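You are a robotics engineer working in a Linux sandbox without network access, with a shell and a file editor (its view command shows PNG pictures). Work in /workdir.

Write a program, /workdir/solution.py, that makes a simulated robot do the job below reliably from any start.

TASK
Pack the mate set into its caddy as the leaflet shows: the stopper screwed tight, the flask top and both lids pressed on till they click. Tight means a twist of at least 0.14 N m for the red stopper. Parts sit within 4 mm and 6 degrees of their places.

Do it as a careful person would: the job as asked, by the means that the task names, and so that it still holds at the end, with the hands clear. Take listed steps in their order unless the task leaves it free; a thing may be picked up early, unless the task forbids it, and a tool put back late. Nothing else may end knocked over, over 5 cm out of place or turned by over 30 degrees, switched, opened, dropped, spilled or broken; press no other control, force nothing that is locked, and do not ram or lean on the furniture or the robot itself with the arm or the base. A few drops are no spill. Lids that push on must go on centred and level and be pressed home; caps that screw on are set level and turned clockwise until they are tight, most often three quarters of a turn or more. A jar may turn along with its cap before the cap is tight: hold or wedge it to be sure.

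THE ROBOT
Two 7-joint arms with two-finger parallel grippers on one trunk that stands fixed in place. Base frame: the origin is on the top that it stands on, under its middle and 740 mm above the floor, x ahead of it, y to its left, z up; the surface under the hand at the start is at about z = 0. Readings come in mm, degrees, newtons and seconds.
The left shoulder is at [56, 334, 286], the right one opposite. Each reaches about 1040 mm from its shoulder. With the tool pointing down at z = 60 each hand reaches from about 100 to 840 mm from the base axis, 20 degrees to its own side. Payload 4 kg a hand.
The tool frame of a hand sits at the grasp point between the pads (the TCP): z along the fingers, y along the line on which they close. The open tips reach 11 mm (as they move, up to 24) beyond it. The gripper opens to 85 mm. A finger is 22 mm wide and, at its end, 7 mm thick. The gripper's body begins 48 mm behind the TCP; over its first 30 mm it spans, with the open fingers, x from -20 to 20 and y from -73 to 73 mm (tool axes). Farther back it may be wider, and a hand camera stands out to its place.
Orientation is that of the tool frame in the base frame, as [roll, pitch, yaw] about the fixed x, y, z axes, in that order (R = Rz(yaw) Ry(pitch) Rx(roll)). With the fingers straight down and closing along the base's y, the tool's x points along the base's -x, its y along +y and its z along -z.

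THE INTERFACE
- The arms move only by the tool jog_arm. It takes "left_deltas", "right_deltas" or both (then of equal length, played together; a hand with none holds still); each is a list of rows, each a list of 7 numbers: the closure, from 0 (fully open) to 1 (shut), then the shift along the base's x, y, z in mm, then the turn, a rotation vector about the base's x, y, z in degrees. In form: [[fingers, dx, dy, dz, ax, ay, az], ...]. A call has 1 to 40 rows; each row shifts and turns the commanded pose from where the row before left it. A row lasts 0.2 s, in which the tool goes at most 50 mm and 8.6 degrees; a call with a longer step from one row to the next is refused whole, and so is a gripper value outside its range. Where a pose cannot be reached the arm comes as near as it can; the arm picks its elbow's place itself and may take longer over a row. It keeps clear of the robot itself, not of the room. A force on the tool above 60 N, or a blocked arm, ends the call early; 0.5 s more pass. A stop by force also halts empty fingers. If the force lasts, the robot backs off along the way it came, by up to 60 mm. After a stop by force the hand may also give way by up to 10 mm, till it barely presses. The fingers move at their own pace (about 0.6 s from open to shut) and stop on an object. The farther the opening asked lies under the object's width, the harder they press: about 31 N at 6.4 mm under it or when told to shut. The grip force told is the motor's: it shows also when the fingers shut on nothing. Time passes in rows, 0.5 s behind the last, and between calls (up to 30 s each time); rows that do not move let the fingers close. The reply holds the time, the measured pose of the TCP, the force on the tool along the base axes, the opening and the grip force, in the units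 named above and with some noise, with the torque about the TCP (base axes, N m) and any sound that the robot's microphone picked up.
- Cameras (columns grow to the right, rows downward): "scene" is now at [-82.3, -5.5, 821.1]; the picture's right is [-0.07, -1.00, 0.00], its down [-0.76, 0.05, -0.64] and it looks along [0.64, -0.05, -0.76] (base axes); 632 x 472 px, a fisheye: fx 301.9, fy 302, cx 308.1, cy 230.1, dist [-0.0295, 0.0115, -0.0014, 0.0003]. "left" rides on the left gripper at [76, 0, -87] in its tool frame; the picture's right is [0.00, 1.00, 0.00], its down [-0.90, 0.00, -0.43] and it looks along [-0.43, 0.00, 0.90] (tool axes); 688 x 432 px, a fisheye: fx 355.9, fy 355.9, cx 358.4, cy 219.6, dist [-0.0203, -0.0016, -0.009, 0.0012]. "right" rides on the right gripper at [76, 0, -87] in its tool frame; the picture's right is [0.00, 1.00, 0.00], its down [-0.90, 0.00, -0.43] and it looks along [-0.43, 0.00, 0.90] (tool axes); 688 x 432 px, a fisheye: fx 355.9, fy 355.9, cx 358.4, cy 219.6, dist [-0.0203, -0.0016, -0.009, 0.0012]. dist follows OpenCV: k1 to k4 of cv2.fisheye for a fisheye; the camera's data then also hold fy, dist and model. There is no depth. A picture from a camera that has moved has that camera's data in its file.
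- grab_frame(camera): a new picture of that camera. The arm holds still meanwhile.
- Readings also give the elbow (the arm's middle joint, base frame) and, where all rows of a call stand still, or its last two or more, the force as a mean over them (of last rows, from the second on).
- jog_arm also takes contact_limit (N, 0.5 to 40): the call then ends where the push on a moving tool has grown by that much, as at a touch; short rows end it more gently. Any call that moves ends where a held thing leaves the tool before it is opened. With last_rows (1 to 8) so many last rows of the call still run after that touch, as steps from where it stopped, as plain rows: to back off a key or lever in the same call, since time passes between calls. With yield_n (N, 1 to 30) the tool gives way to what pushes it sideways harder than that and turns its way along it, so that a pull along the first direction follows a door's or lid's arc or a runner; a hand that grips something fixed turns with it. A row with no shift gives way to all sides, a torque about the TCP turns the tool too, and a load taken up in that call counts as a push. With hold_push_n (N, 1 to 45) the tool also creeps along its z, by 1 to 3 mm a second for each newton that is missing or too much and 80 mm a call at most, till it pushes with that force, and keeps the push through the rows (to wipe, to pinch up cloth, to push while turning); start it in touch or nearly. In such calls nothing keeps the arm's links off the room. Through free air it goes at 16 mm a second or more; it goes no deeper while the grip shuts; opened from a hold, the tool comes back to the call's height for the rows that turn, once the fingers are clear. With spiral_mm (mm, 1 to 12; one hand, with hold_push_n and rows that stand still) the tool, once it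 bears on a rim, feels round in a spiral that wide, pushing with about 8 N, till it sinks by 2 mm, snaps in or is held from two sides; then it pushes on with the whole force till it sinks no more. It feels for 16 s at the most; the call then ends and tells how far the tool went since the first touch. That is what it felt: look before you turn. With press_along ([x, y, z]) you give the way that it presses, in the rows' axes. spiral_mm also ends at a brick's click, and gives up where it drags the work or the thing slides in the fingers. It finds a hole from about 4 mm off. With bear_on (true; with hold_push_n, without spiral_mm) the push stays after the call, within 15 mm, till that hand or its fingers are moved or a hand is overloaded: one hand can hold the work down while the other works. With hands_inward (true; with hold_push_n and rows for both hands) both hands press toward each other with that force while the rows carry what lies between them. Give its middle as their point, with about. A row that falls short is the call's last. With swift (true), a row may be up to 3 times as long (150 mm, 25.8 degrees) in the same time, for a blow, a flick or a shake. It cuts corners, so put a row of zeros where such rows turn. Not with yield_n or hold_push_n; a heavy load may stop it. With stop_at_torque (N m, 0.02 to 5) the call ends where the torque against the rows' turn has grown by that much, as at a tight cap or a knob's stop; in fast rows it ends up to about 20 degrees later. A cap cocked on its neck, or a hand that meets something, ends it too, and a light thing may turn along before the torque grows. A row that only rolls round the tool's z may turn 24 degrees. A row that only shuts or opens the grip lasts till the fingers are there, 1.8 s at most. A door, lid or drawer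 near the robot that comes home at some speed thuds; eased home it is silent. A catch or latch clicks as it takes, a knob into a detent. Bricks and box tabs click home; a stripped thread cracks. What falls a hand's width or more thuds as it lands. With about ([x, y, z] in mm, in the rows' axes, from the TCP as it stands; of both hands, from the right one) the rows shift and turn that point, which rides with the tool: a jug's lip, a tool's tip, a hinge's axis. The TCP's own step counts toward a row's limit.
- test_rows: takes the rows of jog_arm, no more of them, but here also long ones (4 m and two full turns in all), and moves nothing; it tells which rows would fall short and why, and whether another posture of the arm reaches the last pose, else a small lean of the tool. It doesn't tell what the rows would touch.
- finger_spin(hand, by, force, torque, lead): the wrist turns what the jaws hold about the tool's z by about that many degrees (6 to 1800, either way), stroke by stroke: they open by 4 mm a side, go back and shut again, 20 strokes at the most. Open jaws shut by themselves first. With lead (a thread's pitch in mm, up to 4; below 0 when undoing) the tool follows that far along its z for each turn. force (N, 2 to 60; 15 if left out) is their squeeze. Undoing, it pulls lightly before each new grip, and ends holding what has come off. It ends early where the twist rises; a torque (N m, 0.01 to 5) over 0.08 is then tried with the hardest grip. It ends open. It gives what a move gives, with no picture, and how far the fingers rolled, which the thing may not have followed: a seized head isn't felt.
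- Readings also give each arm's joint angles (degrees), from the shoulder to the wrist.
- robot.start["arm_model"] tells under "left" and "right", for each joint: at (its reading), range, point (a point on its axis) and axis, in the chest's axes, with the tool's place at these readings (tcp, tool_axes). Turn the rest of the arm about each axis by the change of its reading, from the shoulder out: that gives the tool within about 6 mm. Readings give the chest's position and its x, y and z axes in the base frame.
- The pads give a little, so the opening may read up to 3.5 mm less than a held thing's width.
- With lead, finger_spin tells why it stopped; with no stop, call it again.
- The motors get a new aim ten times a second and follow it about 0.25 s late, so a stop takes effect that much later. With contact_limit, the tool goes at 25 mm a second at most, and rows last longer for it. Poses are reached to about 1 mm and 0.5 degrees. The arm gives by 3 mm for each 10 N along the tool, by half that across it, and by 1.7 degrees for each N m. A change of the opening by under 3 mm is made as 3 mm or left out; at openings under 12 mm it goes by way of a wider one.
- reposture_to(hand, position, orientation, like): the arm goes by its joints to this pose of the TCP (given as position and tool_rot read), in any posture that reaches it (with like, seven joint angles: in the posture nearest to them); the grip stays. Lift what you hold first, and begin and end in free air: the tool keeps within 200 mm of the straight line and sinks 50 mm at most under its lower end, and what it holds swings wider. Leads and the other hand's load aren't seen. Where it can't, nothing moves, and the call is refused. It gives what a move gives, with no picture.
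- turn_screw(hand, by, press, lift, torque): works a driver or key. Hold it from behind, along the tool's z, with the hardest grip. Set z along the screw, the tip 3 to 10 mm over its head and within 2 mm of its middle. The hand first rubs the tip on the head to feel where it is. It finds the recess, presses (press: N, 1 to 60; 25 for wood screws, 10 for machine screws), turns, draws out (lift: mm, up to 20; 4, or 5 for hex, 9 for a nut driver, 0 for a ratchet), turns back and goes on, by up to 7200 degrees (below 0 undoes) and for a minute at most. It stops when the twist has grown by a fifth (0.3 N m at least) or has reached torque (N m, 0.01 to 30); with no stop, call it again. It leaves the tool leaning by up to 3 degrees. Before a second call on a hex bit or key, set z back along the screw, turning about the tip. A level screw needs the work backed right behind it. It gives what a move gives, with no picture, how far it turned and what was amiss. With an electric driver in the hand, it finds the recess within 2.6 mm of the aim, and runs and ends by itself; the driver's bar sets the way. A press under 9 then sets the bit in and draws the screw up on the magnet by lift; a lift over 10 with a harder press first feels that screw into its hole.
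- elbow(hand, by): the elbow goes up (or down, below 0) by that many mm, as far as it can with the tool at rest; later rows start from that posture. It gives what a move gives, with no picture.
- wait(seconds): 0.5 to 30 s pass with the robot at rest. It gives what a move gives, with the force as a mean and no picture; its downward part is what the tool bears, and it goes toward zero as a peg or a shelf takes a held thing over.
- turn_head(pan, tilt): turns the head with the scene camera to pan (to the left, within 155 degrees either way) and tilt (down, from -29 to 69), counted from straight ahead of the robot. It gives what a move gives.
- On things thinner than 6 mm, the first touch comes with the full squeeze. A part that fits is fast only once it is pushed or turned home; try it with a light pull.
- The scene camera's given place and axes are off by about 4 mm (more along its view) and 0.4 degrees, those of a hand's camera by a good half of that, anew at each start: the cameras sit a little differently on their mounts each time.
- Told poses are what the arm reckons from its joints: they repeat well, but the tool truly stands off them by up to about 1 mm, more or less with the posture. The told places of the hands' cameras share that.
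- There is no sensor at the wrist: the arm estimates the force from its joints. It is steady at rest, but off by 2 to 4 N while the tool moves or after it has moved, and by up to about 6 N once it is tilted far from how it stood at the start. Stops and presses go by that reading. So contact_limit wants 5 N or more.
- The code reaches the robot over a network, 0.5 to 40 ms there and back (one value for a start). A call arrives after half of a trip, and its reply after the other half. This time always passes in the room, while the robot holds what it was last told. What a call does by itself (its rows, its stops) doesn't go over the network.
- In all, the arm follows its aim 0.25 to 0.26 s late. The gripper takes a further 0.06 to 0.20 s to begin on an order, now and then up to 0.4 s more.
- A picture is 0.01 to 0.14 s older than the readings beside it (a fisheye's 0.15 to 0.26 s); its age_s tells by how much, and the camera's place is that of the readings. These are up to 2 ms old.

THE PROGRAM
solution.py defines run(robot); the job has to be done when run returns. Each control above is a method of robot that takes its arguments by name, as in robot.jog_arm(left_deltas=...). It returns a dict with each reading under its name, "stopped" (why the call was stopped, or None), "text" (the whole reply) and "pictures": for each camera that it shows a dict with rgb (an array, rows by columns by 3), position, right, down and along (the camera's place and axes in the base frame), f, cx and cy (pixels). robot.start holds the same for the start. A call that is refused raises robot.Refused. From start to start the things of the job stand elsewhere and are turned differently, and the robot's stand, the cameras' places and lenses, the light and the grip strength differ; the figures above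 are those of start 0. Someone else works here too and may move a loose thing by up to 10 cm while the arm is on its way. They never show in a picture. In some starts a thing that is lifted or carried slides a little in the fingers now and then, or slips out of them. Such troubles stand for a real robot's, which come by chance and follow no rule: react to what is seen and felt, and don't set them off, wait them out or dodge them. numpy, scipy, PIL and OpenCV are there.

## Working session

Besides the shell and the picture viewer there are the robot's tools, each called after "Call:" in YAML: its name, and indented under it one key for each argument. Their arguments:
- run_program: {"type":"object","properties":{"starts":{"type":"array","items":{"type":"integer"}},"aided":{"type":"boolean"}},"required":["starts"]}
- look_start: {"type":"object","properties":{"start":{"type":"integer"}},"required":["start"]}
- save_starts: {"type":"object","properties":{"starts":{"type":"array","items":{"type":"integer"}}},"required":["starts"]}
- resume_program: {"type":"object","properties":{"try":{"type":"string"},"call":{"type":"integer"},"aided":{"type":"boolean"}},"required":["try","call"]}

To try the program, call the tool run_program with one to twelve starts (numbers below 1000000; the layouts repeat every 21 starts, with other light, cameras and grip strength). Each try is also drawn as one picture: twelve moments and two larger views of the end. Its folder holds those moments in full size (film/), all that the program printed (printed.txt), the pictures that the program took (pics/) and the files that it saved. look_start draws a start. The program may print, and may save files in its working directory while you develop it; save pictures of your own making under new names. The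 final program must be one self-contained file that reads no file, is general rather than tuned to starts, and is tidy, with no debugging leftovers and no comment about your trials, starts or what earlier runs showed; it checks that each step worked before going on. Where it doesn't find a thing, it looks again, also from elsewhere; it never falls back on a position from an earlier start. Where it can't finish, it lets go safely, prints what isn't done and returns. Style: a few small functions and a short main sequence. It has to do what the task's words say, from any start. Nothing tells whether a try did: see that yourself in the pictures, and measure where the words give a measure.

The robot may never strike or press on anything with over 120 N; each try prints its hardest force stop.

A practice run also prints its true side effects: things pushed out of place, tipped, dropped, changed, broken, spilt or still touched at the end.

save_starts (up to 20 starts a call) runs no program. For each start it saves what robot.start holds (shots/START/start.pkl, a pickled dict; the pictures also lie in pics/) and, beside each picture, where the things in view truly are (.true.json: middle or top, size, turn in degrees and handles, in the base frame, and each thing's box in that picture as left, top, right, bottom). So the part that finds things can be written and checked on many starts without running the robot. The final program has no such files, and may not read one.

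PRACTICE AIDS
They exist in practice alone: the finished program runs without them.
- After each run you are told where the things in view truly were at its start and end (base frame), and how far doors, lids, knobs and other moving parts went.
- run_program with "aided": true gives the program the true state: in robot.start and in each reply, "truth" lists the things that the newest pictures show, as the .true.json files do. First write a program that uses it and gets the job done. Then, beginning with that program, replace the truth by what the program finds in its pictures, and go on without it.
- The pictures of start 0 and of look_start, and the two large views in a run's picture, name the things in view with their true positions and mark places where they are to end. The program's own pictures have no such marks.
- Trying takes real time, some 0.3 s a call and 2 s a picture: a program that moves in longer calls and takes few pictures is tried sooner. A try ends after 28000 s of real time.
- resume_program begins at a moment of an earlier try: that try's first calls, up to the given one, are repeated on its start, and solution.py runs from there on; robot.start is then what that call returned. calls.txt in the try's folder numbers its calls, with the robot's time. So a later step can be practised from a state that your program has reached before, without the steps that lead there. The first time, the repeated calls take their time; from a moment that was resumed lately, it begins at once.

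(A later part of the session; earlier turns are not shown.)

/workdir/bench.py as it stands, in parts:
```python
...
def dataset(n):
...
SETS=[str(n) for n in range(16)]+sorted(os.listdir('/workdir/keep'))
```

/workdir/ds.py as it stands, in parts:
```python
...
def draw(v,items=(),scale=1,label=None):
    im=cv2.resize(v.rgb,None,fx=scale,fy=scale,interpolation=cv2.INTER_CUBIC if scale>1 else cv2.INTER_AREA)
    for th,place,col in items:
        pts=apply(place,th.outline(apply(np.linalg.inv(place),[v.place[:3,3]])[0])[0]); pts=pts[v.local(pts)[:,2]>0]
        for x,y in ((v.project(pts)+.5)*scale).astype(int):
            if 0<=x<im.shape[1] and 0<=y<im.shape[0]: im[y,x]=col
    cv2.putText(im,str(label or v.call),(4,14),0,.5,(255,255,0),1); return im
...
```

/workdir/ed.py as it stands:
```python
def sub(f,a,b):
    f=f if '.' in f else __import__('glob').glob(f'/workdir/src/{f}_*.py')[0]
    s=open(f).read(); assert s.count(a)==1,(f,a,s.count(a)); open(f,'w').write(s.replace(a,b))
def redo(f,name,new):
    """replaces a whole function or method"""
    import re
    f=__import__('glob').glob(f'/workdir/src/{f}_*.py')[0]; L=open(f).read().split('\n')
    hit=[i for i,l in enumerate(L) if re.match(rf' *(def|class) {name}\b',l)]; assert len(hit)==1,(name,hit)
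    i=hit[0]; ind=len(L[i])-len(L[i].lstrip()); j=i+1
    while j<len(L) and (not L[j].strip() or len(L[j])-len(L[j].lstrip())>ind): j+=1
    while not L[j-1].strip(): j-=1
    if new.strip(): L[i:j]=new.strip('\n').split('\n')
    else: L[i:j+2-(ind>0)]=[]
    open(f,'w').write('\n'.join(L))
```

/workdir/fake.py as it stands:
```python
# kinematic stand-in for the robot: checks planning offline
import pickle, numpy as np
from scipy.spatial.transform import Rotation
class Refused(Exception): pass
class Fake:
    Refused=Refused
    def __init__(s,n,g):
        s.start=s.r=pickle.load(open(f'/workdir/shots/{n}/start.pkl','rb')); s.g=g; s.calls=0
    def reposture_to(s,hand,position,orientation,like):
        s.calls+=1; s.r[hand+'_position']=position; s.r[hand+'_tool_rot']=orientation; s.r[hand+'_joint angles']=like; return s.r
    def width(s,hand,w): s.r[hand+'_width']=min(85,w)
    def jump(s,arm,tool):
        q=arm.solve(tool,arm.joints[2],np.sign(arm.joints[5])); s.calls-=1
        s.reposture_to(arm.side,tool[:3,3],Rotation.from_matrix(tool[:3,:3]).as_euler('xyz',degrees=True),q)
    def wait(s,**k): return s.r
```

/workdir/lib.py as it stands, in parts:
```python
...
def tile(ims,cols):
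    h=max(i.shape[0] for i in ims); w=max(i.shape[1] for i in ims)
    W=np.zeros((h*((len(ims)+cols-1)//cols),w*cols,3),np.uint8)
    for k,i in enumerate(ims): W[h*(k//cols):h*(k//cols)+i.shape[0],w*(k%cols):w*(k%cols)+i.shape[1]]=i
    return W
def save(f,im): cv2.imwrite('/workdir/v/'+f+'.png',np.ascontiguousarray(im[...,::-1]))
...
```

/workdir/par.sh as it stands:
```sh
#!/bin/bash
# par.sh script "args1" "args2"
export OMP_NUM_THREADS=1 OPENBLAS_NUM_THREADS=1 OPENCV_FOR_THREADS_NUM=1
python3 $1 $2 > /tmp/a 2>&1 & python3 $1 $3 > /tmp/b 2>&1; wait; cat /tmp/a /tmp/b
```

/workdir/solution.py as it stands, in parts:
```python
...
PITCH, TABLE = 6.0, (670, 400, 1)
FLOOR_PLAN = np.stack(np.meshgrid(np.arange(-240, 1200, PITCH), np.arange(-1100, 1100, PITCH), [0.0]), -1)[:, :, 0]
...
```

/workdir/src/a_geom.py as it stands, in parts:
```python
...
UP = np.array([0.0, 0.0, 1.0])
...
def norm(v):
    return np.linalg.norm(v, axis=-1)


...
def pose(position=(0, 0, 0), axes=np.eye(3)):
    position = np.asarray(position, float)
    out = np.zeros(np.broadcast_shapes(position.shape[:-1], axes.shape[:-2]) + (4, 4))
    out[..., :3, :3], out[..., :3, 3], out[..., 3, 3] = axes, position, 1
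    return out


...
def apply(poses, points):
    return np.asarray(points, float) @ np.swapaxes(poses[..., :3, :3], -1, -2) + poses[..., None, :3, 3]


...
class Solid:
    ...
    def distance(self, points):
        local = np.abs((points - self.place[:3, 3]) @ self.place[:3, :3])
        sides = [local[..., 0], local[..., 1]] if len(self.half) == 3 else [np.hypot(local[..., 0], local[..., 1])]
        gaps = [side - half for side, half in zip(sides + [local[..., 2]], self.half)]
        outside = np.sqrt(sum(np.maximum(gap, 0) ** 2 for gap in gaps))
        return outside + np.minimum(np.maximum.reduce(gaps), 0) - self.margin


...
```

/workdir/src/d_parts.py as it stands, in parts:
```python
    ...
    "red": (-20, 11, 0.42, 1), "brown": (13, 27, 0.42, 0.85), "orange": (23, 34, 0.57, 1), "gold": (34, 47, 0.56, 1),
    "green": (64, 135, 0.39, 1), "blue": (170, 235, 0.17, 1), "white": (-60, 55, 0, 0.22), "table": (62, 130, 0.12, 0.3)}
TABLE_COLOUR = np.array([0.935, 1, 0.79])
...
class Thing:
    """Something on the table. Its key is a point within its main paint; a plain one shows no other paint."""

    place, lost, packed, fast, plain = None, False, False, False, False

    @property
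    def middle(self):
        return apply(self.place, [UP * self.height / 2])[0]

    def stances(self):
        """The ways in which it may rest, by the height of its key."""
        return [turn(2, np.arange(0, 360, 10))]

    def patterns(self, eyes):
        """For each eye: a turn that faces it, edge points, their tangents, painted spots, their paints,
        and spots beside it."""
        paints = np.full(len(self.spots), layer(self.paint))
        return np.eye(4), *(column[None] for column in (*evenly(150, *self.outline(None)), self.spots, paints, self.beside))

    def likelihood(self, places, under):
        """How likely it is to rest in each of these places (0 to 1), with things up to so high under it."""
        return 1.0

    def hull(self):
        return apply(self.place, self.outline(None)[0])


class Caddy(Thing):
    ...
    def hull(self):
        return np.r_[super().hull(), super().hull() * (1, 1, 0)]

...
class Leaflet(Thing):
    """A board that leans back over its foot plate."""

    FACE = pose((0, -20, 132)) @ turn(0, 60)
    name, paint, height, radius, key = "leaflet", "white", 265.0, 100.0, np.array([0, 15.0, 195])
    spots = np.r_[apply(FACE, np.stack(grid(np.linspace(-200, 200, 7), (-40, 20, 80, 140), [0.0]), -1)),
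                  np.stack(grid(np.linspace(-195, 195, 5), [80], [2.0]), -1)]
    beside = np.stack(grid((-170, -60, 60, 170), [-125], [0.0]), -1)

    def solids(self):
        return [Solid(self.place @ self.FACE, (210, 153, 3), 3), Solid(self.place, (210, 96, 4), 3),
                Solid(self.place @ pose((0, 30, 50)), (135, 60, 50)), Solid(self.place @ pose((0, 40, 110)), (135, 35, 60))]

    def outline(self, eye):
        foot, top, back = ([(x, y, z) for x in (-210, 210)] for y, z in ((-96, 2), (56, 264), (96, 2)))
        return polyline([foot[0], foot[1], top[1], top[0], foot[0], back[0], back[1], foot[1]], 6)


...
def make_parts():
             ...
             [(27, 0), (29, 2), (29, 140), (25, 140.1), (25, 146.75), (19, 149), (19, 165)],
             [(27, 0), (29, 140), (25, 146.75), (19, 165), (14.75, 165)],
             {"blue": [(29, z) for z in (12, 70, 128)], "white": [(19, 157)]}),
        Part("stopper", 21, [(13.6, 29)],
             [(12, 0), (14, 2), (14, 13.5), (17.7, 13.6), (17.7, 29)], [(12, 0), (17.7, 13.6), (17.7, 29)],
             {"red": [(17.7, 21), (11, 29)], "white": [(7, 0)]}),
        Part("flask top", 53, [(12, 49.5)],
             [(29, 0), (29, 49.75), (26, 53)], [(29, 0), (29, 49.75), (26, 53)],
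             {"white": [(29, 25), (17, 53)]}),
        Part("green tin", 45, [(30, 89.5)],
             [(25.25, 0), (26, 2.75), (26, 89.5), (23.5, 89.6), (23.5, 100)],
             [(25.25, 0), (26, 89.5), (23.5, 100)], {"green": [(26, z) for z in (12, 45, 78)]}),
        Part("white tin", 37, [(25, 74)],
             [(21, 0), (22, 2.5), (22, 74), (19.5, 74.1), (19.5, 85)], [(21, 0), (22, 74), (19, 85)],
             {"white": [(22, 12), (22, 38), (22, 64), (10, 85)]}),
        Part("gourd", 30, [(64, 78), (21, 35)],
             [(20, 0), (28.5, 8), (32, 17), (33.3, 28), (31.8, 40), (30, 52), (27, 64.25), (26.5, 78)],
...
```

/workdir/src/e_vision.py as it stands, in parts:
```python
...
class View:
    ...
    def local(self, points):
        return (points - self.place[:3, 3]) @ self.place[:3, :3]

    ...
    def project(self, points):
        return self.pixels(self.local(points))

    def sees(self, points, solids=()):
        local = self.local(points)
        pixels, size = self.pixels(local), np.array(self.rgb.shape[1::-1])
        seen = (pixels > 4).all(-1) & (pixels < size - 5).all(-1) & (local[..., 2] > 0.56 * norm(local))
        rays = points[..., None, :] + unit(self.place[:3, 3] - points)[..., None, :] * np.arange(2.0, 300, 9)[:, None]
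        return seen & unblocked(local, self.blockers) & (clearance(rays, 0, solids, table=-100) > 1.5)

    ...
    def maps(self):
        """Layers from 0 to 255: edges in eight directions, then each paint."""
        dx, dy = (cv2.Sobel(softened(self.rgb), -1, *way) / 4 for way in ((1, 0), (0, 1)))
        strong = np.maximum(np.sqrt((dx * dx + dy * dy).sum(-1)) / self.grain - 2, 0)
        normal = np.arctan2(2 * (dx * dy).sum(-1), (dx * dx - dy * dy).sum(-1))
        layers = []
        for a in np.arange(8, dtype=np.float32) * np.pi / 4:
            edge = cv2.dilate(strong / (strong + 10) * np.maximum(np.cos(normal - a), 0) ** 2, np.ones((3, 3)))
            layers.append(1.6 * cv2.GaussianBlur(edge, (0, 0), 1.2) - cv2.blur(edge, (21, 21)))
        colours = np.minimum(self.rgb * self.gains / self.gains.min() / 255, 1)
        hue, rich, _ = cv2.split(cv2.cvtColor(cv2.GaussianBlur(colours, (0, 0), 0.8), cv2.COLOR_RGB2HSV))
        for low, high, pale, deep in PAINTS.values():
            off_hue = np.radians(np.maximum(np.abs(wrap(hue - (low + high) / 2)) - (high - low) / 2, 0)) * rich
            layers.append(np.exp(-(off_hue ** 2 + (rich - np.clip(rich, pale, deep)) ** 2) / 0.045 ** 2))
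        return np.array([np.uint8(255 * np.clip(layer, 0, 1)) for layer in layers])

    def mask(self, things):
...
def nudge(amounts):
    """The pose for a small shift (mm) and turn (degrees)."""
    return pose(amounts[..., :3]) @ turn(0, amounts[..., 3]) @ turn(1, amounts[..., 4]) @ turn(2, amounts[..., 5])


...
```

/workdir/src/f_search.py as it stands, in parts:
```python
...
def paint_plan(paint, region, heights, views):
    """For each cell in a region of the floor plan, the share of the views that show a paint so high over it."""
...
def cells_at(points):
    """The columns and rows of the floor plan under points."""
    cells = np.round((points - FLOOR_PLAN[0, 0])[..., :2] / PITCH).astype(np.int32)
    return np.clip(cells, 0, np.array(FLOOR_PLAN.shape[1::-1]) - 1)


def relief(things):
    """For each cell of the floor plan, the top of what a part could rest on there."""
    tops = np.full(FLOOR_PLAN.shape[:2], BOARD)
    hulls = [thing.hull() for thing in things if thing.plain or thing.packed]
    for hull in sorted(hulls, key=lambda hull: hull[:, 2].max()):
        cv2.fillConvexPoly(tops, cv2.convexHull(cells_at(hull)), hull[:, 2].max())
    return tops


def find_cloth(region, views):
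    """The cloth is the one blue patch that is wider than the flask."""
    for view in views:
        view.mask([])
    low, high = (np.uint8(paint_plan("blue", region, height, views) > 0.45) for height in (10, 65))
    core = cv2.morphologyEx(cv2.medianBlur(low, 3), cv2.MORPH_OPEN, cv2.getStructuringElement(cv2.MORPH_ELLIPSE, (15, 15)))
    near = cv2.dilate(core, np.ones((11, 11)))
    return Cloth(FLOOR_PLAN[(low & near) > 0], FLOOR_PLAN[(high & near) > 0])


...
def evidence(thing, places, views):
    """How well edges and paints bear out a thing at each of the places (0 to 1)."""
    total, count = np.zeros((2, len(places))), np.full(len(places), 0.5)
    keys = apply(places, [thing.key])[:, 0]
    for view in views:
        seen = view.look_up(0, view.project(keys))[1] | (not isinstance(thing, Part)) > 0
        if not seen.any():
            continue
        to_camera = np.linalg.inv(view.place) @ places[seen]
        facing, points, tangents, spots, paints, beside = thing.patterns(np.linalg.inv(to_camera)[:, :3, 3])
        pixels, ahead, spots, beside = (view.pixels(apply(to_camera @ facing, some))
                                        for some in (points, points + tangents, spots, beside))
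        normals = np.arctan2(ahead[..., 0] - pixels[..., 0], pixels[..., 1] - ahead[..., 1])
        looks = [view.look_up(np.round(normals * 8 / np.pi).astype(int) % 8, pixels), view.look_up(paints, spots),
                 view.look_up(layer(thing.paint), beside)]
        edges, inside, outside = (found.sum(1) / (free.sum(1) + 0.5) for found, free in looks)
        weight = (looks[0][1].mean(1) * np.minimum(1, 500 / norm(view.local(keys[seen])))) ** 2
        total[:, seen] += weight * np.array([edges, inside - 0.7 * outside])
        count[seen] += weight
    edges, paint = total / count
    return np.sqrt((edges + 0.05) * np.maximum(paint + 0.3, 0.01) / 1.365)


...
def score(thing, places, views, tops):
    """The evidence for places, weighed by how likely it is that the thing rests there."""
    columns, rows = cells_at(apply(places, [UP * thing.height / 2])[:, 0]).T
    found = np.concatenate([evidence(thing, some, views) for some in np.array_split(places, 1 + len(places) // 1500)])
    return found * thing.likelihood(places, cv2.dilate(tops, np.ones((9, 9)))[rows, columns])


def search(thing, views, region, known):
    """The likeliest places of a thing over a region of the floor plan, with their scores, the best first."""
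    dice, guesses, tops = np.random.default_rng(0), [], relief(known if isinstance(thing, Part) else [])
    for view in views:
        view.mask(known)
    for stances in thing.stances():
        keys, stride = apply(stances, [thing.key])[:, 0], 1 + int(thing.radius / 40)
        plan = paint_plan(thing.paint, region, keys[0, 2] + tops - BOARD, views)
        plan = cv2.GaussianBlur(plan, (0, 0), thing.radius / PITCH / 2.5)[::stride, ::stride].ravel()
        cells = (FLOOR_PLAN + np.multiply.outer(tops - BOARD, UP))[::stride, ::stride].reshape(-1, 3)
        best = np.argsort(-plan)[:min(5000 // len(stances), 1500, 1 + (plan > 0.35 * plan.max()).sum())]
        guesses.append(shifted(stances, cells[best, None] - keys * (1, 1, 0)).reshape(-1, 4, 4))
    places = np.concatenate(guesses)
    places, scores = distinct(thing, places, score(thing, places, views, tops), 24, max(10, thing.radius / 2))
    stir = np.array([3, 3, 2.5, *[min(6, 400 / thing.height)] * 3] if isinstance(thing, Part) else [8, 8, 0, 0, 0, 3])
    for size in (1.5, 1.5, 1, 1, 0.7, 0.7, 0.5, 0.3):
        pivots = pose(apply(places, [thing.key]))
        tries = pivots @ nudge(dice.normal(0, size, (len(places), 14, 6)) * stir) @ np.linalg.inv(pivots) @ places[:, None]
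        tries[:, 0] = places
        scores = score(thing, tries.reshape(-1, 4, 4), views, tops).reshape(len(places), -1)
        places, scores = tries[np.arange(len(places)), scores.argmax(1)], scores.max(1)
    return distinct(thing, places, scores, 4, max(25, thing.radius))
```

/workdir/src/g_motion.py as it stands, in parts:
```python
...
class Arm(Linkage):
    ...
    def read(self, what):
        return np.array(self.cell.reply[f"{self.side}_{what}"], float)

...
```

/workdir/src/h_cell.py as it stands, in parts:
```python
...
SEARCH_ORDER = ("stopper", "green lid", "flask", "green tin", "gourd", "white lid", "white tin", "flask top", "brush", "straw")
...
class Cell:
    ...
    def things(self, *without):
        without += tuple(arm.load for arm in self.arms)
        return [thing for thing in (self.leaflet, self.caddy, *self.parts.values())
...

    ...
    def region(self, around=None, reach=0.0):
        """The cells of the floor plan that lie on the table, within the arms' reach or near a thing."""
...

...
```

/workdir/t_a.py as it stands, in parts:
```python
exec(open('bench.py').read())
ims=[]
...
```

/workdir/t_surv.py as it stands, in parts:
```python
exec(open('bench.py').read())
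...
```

View /workdir/v/a.png

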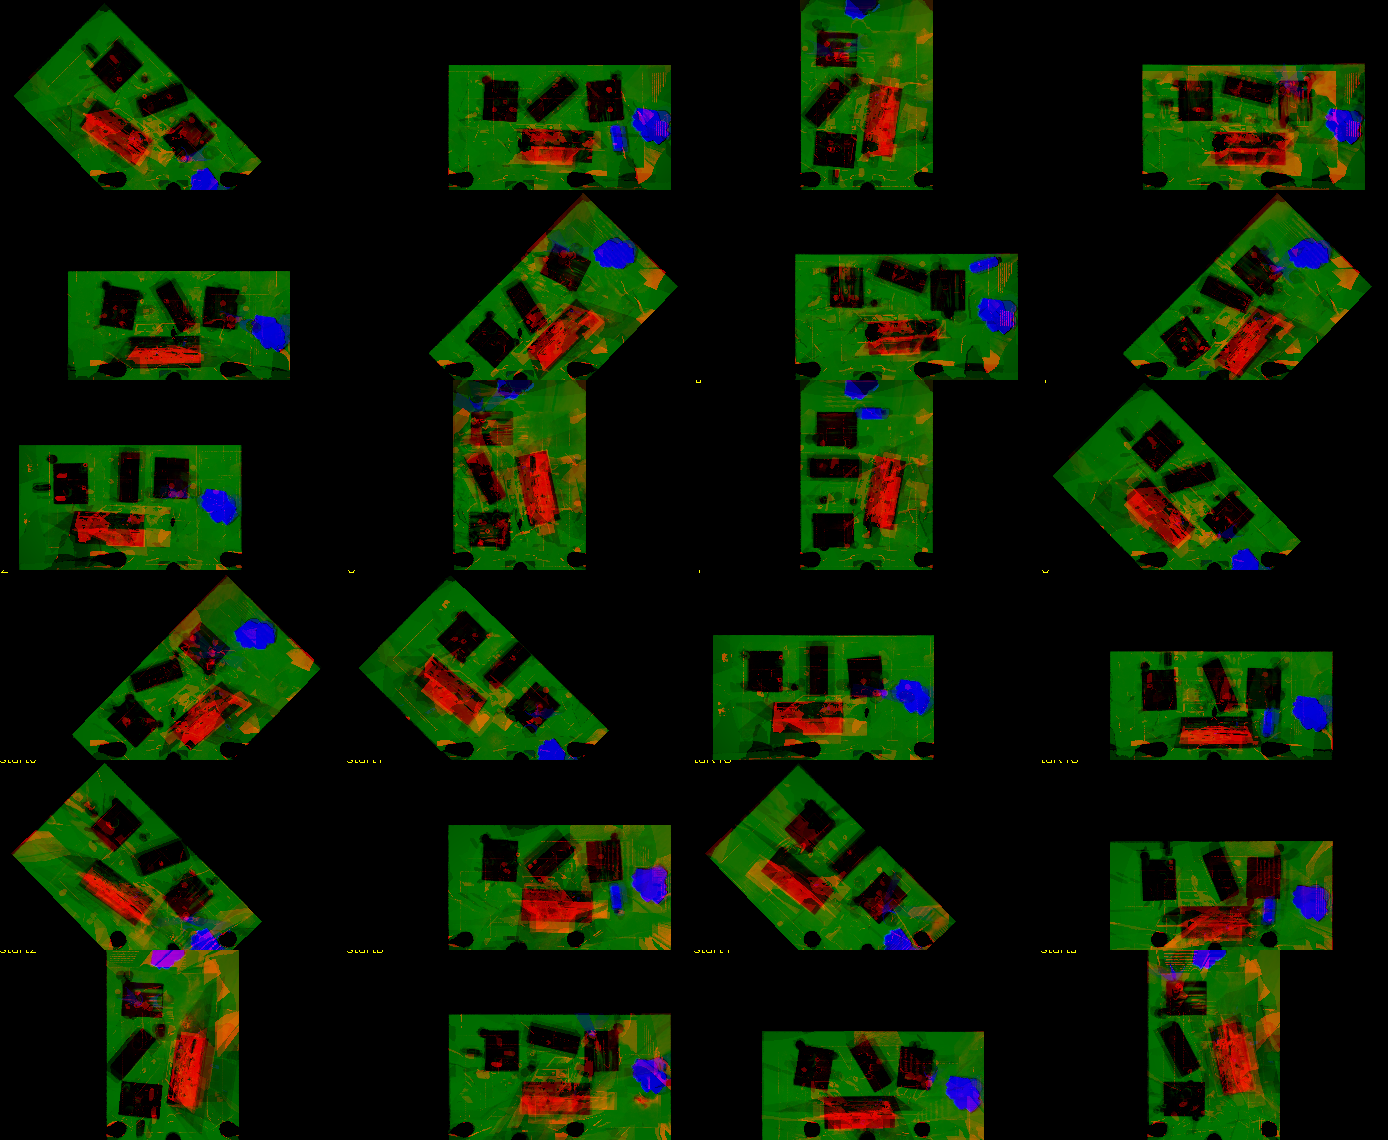

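```bash
cd /workdir && cat > /tmp/e3.py <<'EOF'
from ed import *
sub('f','''    low, high = (np.uint8(paint_plan("blue", region, height, views) > 0.45) for height in (10, 65))
''','''    plans = [paint_plan("blue", region, height, views) for height in (10, 65)]
    low, high = (np.uint8(plan > 0.55 * cv2.blur(plans[0], (13, 13)).max()) for plan in plans)
''')
sub('f','(15, 15)','(13, 13)')
sub('f','hulls = [thing.hull() for thing in things if thing.plain or thing.packed]','hulls = [thing.hull() for thing in things if thing.plain or thing.packed]')
sub('f','best = np.argsort(-plan)[:min(5000 // len(stances), 1500, 1 + (plan > 0.35 * plan.max()).sum())]','best = np.argsort(-plan)[:min(thing.guesses // len(stances), 1500, 1 + (plan > 0.35 * plan.max()).sum())]')
sub('d','place, lost, packed, fast, plain = None, False, False, False, False','place, lost, packed, fast, plain, guesses = None, False, False, False, False, 5000')
sub('d','''name, paint, height, radius, key = "leaflet", "white", 265.0, 100.0, np.array([0, 15.0, 195])''','''name, paint, height, radius, key, guesses = "leaflet", "white", 265.0, 100.0, np.array([0, 15.0, 195]), 16000''')
EOF
python3 /tmp/e3.py; ./par.sh t_surv.py "0 2" "1 2"
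```

```text
0 cloth [ 73 112] [46 72] | gourd 0.44/0.41 14s
2 cloth [64 31] |  12s
4 cloth [98 92] [64 61] | brush 0.48/0.47, straw 0.00/0.35 WRONG 653 12s
6 cloth [104  89] [73 56] | leaflet 0.49/0.41, brush 0.51/0.44, straw 0.49/0.48 14s
8 cloth [110  77] [68 62] |  13s
10 cloth [68 32] |  11s
12 cloth [113  72] [56 47] | white tin 0.46/0.37 13s
14 cloth [106  78] [77 76] | brush 0.53/0.44 12s
_start0 cloth [106  97] [66 78] |  12s
start13 cloth [101  87] [84 69] | white tin 0.50/0.46, brush 0.51/0.44, straw 0.43/0.34 11s
_start2 cloth [97 79] [53 73] | flask 0.46/0.33 WRONG 20 11s
_start4 cloth [98 90] [73 58] |  13s
1 cloth [107  89] [76 58] | leaflet 0.56/0.46, straw 0.51/0.47 12s
3 cloth [98 88] [69 56] | straw 0.51/0.48 13s
5 cloth [ 88 101] [58 50] |  15s
7 cloth [109  82] [62 50] | leaflet 0.48/0.42, straw 0.49/0.40 13s
9 cloth [76 49] [47 44] | straw 0.49/0.40 13s
11 cloth [ 73 106] [46 69] | gourd 0.44/0.40 12s
13 cloth [ 76 109] [47 70] |  12s
15 cloth [109  82] [78 53] | brush 0.00/0.50 WRONG 495, straw 0.39/0.39 11s
_start1 cloth [103  97] [62 68] |  12s
start15 cloth [100  92] [62 56] |  10s
_start3 cloth [96 90] [68 59] | flask top 0.00/0.39 WRONG 485 11s
_start9 cloth [100  76] [55 71] | flask top 0.00/0.44 WRONG 238 11s
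```

```bash
cd /workdir && cat > t_b.py <<'EOF'
exec(open('bench.py').read())
np.set_printoptions(precision=2)
rows=[]
for n,name in [a.split(':') for a in sys.argv[1:]]:
    c,V,T=dataset(n); th=c.parts[name]; cloth=find_cloth(c.table.distance(FLOOR_PLAN)<0,V); known=c.things(th)+[cloth]
    P,S=search(th,V,c.region(),known); true=th.place if norm(th.middle-T[name]['centre'])<10 else pose(np.array(T[name]['centre'])-UP*th.height/2)
    tries=true@nudge(np.random.default_rng(0).normal(0,1,(500,6))*(2.5,2.5,2,3,3,0)); s=score(th,tries,V,relief(known)); true=tries[s.argmax()]
    key=apply(true,[th.key])[0]; plan=cv2.GaussianBlur(paint_plan(th.paint,c.region(),key[2],V),(0,0),th.radius/PITCH/2.5); col,row=cells_at(key)
    print(n,name,S,apply(P,[UP*th.height/2])[:,0].round().tolist(),'true',T[name]['centre'],round(s.max(),2),'plan',plan[row,col].round(2),plan.max().round(2),'rank',(plan>plan[row,col]).sum())
    for place in (true,P[0]):
        ims=[]; m=apply(place,[UP*th.height/2])[0]
        for v in sorted(V,key=lambda v:norm(v.local(m))):
            if not v.sees(m[None])[0]: continue
            x,y=v.project(m).astype(int); im=draw(v,[(th,place,(255,0,255))],2,' '); im[cv2.resize(v.free,None,fx=2,fy=2,interpolation=0)==0]//=2
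            im=cv2.copyMakeBorder(im,100,100,100,100,0)[2*y:2*y+200,2*x:2*x+200].copy(); cv2.putText(im,f'{evidence(th,place[None],[v])[0]:.2f} {norm(v.local(m)):.0f}',(2,12),0,.45,(255,255,0)); ims.append(im)
        rows+=(ims+[np.zeros((200,200,3),np.uint8)]*4)[:4]
save('a',tile(rows,8))
EOF
python3 t_b.py "020_start3:flask top" "020_start9:flask top" 4:straw 15:brush "0:gourd"
```

```text
020_start3 flask top [0.39 0.37 0.32 0.32] [[264.0, -853.0, 34.0], [255.0, -860.0, 40.0], [294.0, -862.0, 33.0], [263.0, -854.0, 49.0]] true [663.0, -576.0, 31.0] 0.37 plan 0.21 0.76 rank 2706
020_start9 flask top [0.44 0.37 0.35 0.35] [[830.0, 75.0, 32.0], [826.0, 80.0, 39.0], [823.0, 130.0, 31.0], [822.0, 76.0, 34.0]] true [752.0, 300.0, 31.0] 0.4 plan 0.11 0.65 rank 4949
4 straw [0.35 0.35 0.33 0.31] [[-138.0, -138.0, 88.0], [-137.0, -166.0, 83.0], [-103.0, -703.0, 91.0], [-102.0, -672.0, 91.0]] true [341.0, 306.0, 92.0] 0.2 plan 0.0 0.6 rank 5839
15 brush [0.5  0.4  0.4  0.39] [[-144.0, 490.0, 80.0], [651.0, -368.0, 4.0], [-144.0, 131.0, 8.0], [648.0, -401.0, 5.0]] true [332.0, 354.0, 83.0] 0.38 plan 0.75 0.85 rank 215
0 gourd [0.44 0.42 0.39 0.39] [[351.0, -26.0, 49.0], [782.0, 762.0, 33.0], [353.0, -30.0, 42.0], [345.0, -34.0, 41.0]] true [350.0, -20.0, 47.0] 0.45 plan 0.62 0.68 rank 50
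```

View /workdir/v/a.png

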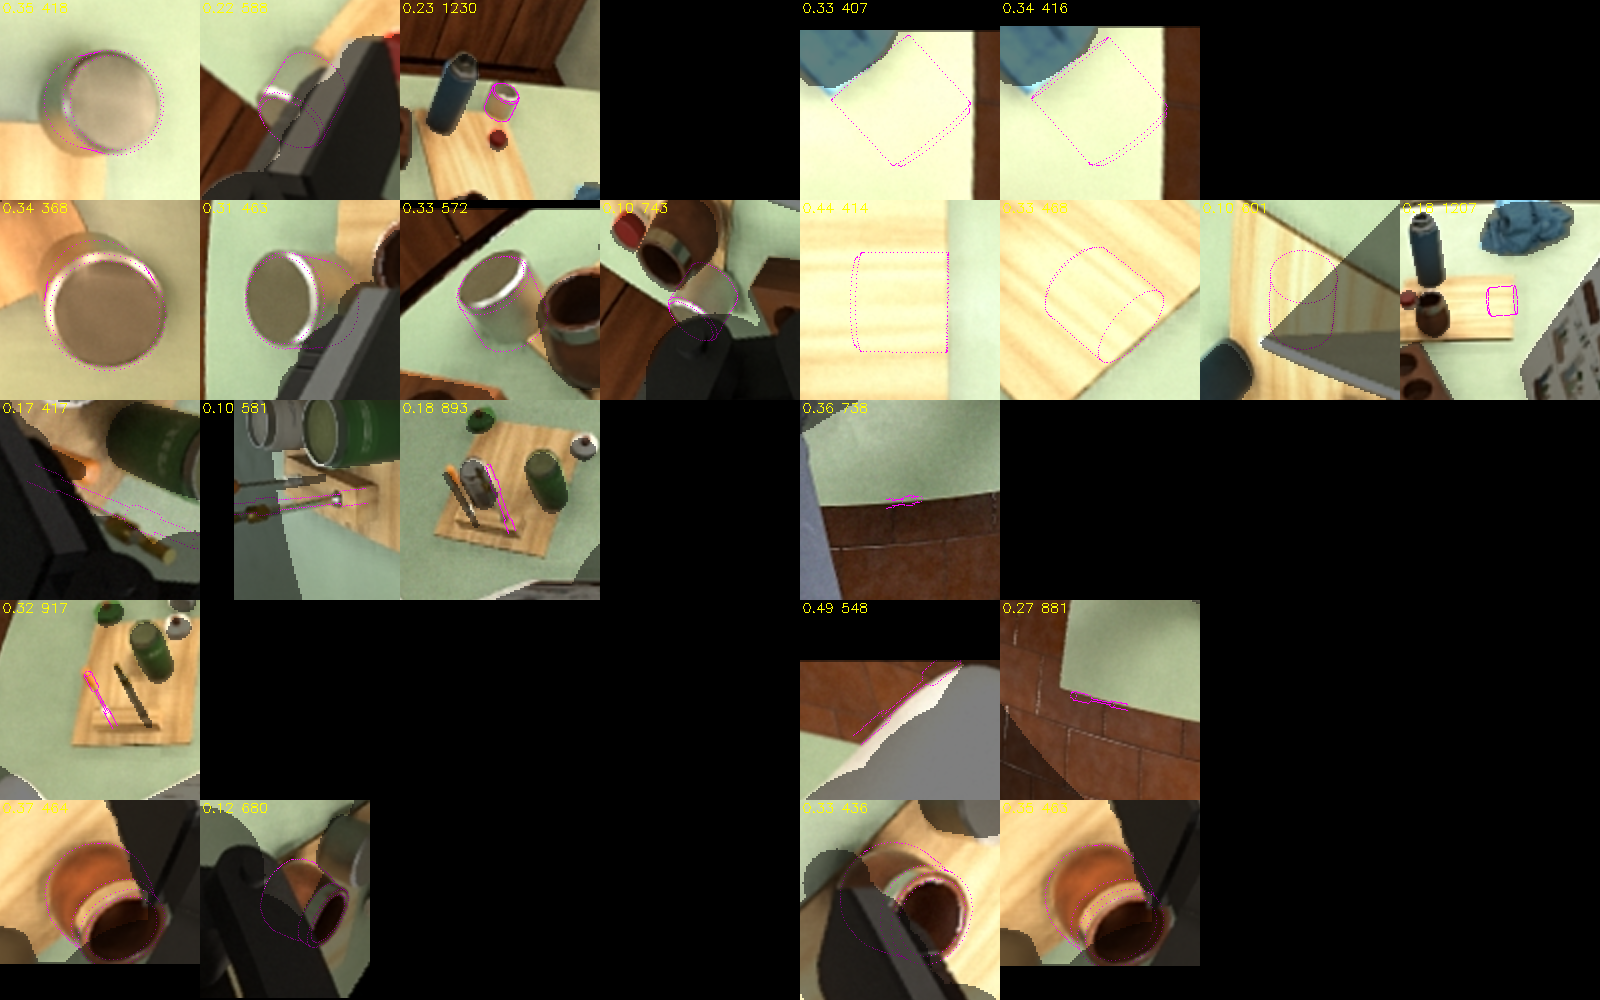

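```bash
cd /workdir && cat > /tmp/e4.py <<'EOF'
from ed import *
sub('d','''    "green": (64, 135, 0.39, 1), "blue": (170, 235, 0.17, 1), "white": (-60, 55, 0, 0.22), "table": (62, 130, 0.12, 0.3)}''',
'''    "green": (64, 135, 0.39, 1), "blue": (170, 235, 0.17, 1), "table": (62, 130, 0.12, 0.3),
    "white": (-60, 55, 0, 0.22), "steel": (-60, 55, 0, 0.33)}''')
sub('d','{"white": [(29, 25), (17, 53)]}','{"steel": [(29, 45), (19, 53), (8, 53)]}')
sub('e','''            layers.append(np.exp(-(off_hue ** 2 + (rich - np.clip(rich, pale, deep)) ** 2) / 0.045 ** 2))
''','''            layers.append(np.exp(-(off_hue ** 2 + (rich - np.clip(rich, pale, deep)) ** 2) / 0.045 ** 2))
            layers[-1][(pale == 0) & (self.rgb.max(-1) > 249) & (rich > 0.1)] *= 0.4
''')
sub('f','''        edges, inside, outside = (found.sum(1) / (free.sum(1) + 0.5) for found, free in looks)
''','''        inside, outside = (found.sum(1) / (free.sum(1) + 0.5) for found, free in looks[1:])
        met, free = (some.reshape(len(some), 6, -1).sum(2) for some in looks[0])
        edges = (np.sqrt(met * free).sum(1) / (free.sum(1) + 0.5)) ** 2
''')
EOF
python3 /tmp/e4.py; cat > t_surv.py <<'EOF'
exec(open('bench.py').read())
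part,nparts=int(sys.argv[1]),int(sys.argv[2]); only=sys.argv[3:]; M={}
for n in (only or SETS)[part::nparts]:
    c,V,T=dataset(n); t0=time.process_time()
    for t in c.things(): t.place=None
    cloth=find_cloth(c.table.distance(FLOOR_PLAN)<0,V); o=[]
    for th in (c.leaflet,c.caddy,*(c.parts[k] for k in SEARCH_ORDER)):
        P,S=search(th,V,c.region(),c.things(th)+[cloth]); d=norm(apply(P,[UP*th.height/2])[:,0]-T[th.name]['centre']); ok=d<max(25,th.radius*.3)
        tr=S[ok].max(initial=0); fa=S[d>45].max(initial=0); th.place=P[ok.argmax()]; M.setdefault(th.name,[]).append((tr,fa))
        if tr<fa+.07 or not ok[0] or tr<.4: o.append(f"{th.name} {tr:.2f}/{fa:.2f}"+('' if ok[0] else f' WRONG {d[0]:.0f}'))
    if o: print(n[-7:],', '.join(o),flush=True)
print(' '.join(f"{k} {np.median(v,0)[0]:.2f}/{np.percentile(v,80,axis=0)[1]:.2f}" for k,v in M.items()))
EOF
./par.sh t_surv.py "0 2" "1 2"
```

```text
4 brush 0.48/0.45, straw 0.00/0.35 WRONG 656
6 straw 0.49/0.46
start13 white tin 0.48/0.44
leaflet 0.52/0.41 caddy 0.69/0.43 stopper 0.78/0.00 green lid 0.68/0.41 flask 0.52/0.36 green tin 0.62/0.00 gourd 0.67/0.31 white lid 0.71/0.49 white tin 0.65/0.44 flask top 0.69/0.00 brush 0.58/0.44 straw 0.50/0.37
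1 straw 0.52/0.45
3 straw 0.51/0.45
7 leaflet 0.48/0.41
11 gourd 0.44/0.39
15 brush 0.00/0.49 WRONG 495, straw 0.39/0.38
leaflet 0.52/0.41 caddy 0.70/0.44 stopper 0.71/0.00 green lid 0.71/0.41 flask 0.52/0.36 green tin 0.61/0.00 gourd 0.66/0.31 white lid 0.69/0.45 white tin 0.62/0.43 flask top 0.65/0.00 brush 0.62/0.44 straw 0.50/0.39
```

```bash
cd /workdir; ls; wc -l src/*.py; cat build.sh; cat src/a_geom.py src/b_arm.py
```

```text
__pycache__
bench.py
build.sh
data
devwrap.py
ds.py
ed.py
ev.sh
fake.py
keep
keep.sh
lg.sh
lib.py
mont.py
old
par.sh
pics
runs
shots
sim.py
solution.py
src
start0
t_a.py
t_b.py
t_col.py
t_dbg.py
t_mkworld.py
t_opt.py
t_plan.py
t_show.py
t_surv.py
t_tab.py
t_wb.py
truthtab.py
v
   94 src/a_geom.py
   90 src/b_arm.py
  251 src/d_parts.py
  163 src/e_vision.py
  124 src/f_search.py
  205 src/g_motion.py
  215 src/h_cell.py
  112 src/i_plan.py
  283 src/j_steps.py
 1537 total
#!/bin/bash
# build.sh [final]: solution.py from src (with the logging wrapper unless final)
cd /workdir; cat src/*.py > solution.py; [ "$1" = final ] || cat devwrap.py >> solution.py; python3 -m py_compile solution.py && wc -l solution.py
from collections import Counter, namedtuple
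from contextlib import suppress
from functools import cached_property
from itertools import product

import cv2
import numpy as np
from scipy.spatial import cKDTree
from scipy.spatial.transform import Rotation

UP = np.array([0.0, 0.0, 1.0])


# ---------------------------------------------------------------- geometry (mm, degrees, 4 x 4 poses)

def norm(v):
    return np.linalg.norm(v, axis=-1)


def unit(v):
    return v / np.maximum(norm(v), 1e-9)[..., None]


def angle(a, b):
    return np.degrees(np.arccos(np.clip((unit(a) * unit(b)).sum(-1), -1, 1)))


def pose(position=(0, 0, 0), axes=np.eye(3)):
    position = np.asarray(position, float)
    out = np.zeros(np.broadcast_shapes(position.shape[:-1], axes.shape[:-2]) + (4, 4))
    out[..., :3, :3], out[..., :3, 3], out[..., 3, 3] = axes, position, 1
    return out


def turn(axis, degrees):
    """Poses that turn about the x, y or z axis (0, 1, 2)."""
    a, i, j = np.radians(degrees), (axis + 1) % 3, (axis + 2) % 3
    out = np.zeros(np.shape(a) + (4, 4)) + np.eye(4)
    out[..., i, i] = out[..., j, j] = np.cos(a)
    out[..., j, i], out[..., i, j] = np.sin(a), -np.sin(a)
    return out


def upright(position, axis=UP):
    """The pose at a position whose z lies along an axis, by the shortest turn."""
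    axis = unit(np.asarray(axis, float))
    heading = np.degrees(np.arctan2(axis[..., 1], axis[..., 0]))
    return pose(position) @ turn(2, heading) @ turn(1, angle(axis, UP)) @ turn(2, -heading)


def apply(poses, points):
    return np.asarray(points, float) @ np.swapaxes(poses[..., :3, :3], -1, -2) + poses[..., None, :3, 3]


def shifted(poses, by):
    return pose(by) @ poses


def grid(*ranges):
    return [a.ravel() for a in np.meshgrid(*ranges, indexing="ij")]


class Solid:
    """A box (three half sizes) or a cylinder (radius, half height) around a pose."""

    def __init__(self, place, half, margin=0.0):
        self.place, self.half, self.margin = place, np.array(half, float), margin

    def distance(self, points):
        local = np.abs((points - self.place[:3, 3]) @ self.place[:3, :3])
        sides = [local[..., 0], local[..., 1]] if len(self.half) == 3 else [np.hypot(local[..., 0], local[..., 1])]
        gaps = [side - half for side, half in zip(sides + [local[..., 2]], self.half)]
        outside = np.sqrt(sum(np.maximum(gap, 0) ** 2 for gap in gaps))
        return outside + np.minimum(np.maximum.reduce(gaps), 0) - self.margin


def rod(a, b, radius, margin=0.0):
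    a, b = np.asarray(a, float), np.asarray(b, float)
    return Solid(upright((a + b) / 2, b - a), (radius, norm(b - a) / 2), margin)


def clearance(centres, radii, solids, table=0.0):
    """The least gap between each set of balls and the solids or the table; exact up to 60 mm."""
    flat = centres.reshape(-1, 3)
    gaps, squares, widest = flat[:, 2] - table, (flat * flat).sum(1), np.max(radii)
    for solid in solids:
        middle = solid.place[:3, 3]
        near = squares - flat @ (2 * middle) < (norm(solid.half) + solid.margin + widest + 60) ** 2 - middle @ middle
        gaps[near] = np.minimum(gaps[near], solid.distance(flat[near]))
    return (gaps.reshape(centres.shape[:-1]) - radii).min(-1)


def shortfall(have, want):
    return np.maximum(0, want - have)


# ---------------------------------------------------------------- the arm's shape and reach

OPEN = 85.0
CAMERA = pose((76, 0, -87), np.array([[0, 1, 0], [-0.9026, 0, -0.4305], [-0.4305, 0, 0.9026]]).T)
TWISTS = np.array([0.0, -25, 25, -50, 50, -80, 80])


def tip_reach(width):
    """How far the finger tips stand beyond the TCP at an opening."""
    return np.sqrt(57.15 ** 2 - (width / 2 - 5) ** 2) - 32.1


def hand_balls(width):
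    """Balls (x, y, z, radius in the tool frame) that fill the gripper and its camera."""
    y, z = width / 2, tip_reach(width)
    knuckle = np.array([55 + 8 * min(1, width / 40), -63 - width * 0.28])
    half = [(x, y + 3.5, z - back, 3.5) for x in (-8, 0, 8) for back in (3, 10, 18, 26, 34)]
    half += [(x, y + 8, z - back, 5) for x in (-3, 3) for back in (11, 20, 30)]
    half += [(x, y + out, z - back, 8) for x in (-7, 7) for out, back in ((8, 44), (23, 50))]
    half += [(x, *(knuckle * t + (1 - t) * np.array([y + 24, z - 50])), 9) for x in (-6, 6) for t in (0.35, 0.7, 1)]
    half += [(x, 8 + y / 2, -60, 11) for x in (-9, 9)] + [(0, 24, -82, 21), (0, 45, -82, 14)]
    half += [(-44, 9, -94, 15), (-44, 9, -112, 15), (80, 8, -100, 19), (62, 30, -152, 20)]
    middle = [(x, 0, -60, 12) for x in (-8, 8)] + [(0, 0, -118, 38), (0, 0, -145, 42), (50, 0, -113, 12), (62, 0, -152, 20)]
    return np.array(half + [(x, -y, z, r) for x, y, z, r in half] + middle)


def wrap(degrees):
    return (degrees + 180) % 360 - 180


class Linkage:
    """An arm whose joints, when all read zero, turn about z, y, z, y, z, y and z."""

    def __init__(self, start, side):
        model, chest = start["arm_model"][side], pose(start["chest position"], np.array(start["chest axes"]).T)
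        self.low, self.high = np.array(model["range"]).T
        points, axes, back = [], [], chest
        for point, axis, reading in zip(model["point"], unit(np.array(model["axis"])), model["at"]):
            points.append(apply(back, [point])[0])
            axes.append(back[:3, :3] @ axis)
            undo = Rotation.from_rotvec(-reading * axis, degrees=True).as_matrix()
            back = back @ pose(point, undo) @ pose(-np.array(point))
        tool = back @ pose(model["tcp"], np.array(model["tool_axes"]).T)
        self.signs = np.sign(np.sum(axes, 1))
        self.shoulder = np.r_[points[0][:2], points[1][2]]
        self.links = np.diff([self.shoulder, points[2], points[3], points[5]], axis=0)
        self.tool = pose(tool[:3, 3] - points[5], np.round(tool[:3, :3]))

    def frames(self, joints):
        """The elbow's and the wrist's place and the tool's pose."""
        a = np.moveaxis(joints * self.signs, -1, 0)
        upper = pose(self.shoulder) @ turn(2, a[0]) @ turn(1, a[1]) @ pose(self.links[0]) @ turn(2, a[2])
        elbow = upper @ pose(self.links[1])
        wrist = elbow @ turn(1, a[3]) @ pose(self.links[2])
        return elbow[..., :3, 3], wrist[..., :3, 3], wrist @ turn(2, a[4]) @ turn(1, a[5]) @ turn(2, a[6]) @ self.tool

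    def solve(self, tools, twist, bend):
        """Joint angles for tool poses, given joint 3 and the sign of joint 6; NaN where there are none."""
        hand = tools @ np.linalg.inv(self.tool)
        goal, (first, second, third) = hand[..., :3, 3] - self.shoulder, self.links
        roll = turn(2, twist * self.signs[2])
        upper = first @ roll[..., :3, :3] + second
        with np.errstate(invalid="ignore"):
            span = (norm(goal) ** 2 - norm(upper) ** 2 - third @ third) / 2 - upper[..., 1] * third[1]
            a4 = np.degrees(np.arctan2(upper[..., 0], upper[..., 2])
                            + np.arccos(span / third[2] / norm(upper[..., ::2])))
            arm = pose(first) @ roll @ pose(second) @ turn(1, a4) @ pose(third)
            tip = arm[..., :3, 3]
            a2 = np.degrees(np.arctan2(-tip[..., 0], tip[..., 2]) + np.arccos(goal[..., 2] / norm(tip[..., ::2])))
        arm = turn(1, a2) @ arm
        a1 = np.degrees(np.arctan2(goal[..., 1], goal[..., 0]) - np.arctan2(arm[..., 1, 3], arm[..., 0, 3]))
        rest = np.swapaxes((turn(2, a1) @ arm)[..., :3, :3], -1, -2) @ hand[..., :3, :3]
        a5 = np.degrees(np.arctan2(bend * rest[..., 1, 2], bend * rest[..., 0, 2]))
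        a6 = bend * np.degrees(np.arccos(np.clip(rest[..., 2, 2], -1, 1)))
        a7 = np.degrees(np.arctan2(bend * rest[..., 2, 1], -bend * rest[..., 2, 0]))
        return wrap(np.stack(np.broadcast_arrays(a1, a2, twist * self.signs[2], a4, a5, a6, a7), -1) * self.signs)

    def slack(self, joints):
        """Degrees left to the nearest joint limit; below zero where a posture can't be had."""
        return np.nan_to_num(np.minimum(joints - self.low, self.high - joints).min(-1), nan=-1.0)

    def limb_balls(self, joints):
        elbow, wrist, tool = self.frames(joints)
        flange = tool[..., :3, 3] - 185 * tool[..., :3, 2]
        spans = [(self.shoulder, elbow, 8), (elbow, wrist, 7), (wrist, flange, 4)]
        centres = [a + (b - a) * step / n for a, b, n in spans for step in range(1, n + 1)]
        radii = np.array([54] * 6 + [62, 68, 58] + [48] * 4 + [50, 56, 52, 46, 44, 44], float)
        return np.stack(centres, -2), radii, tool
```

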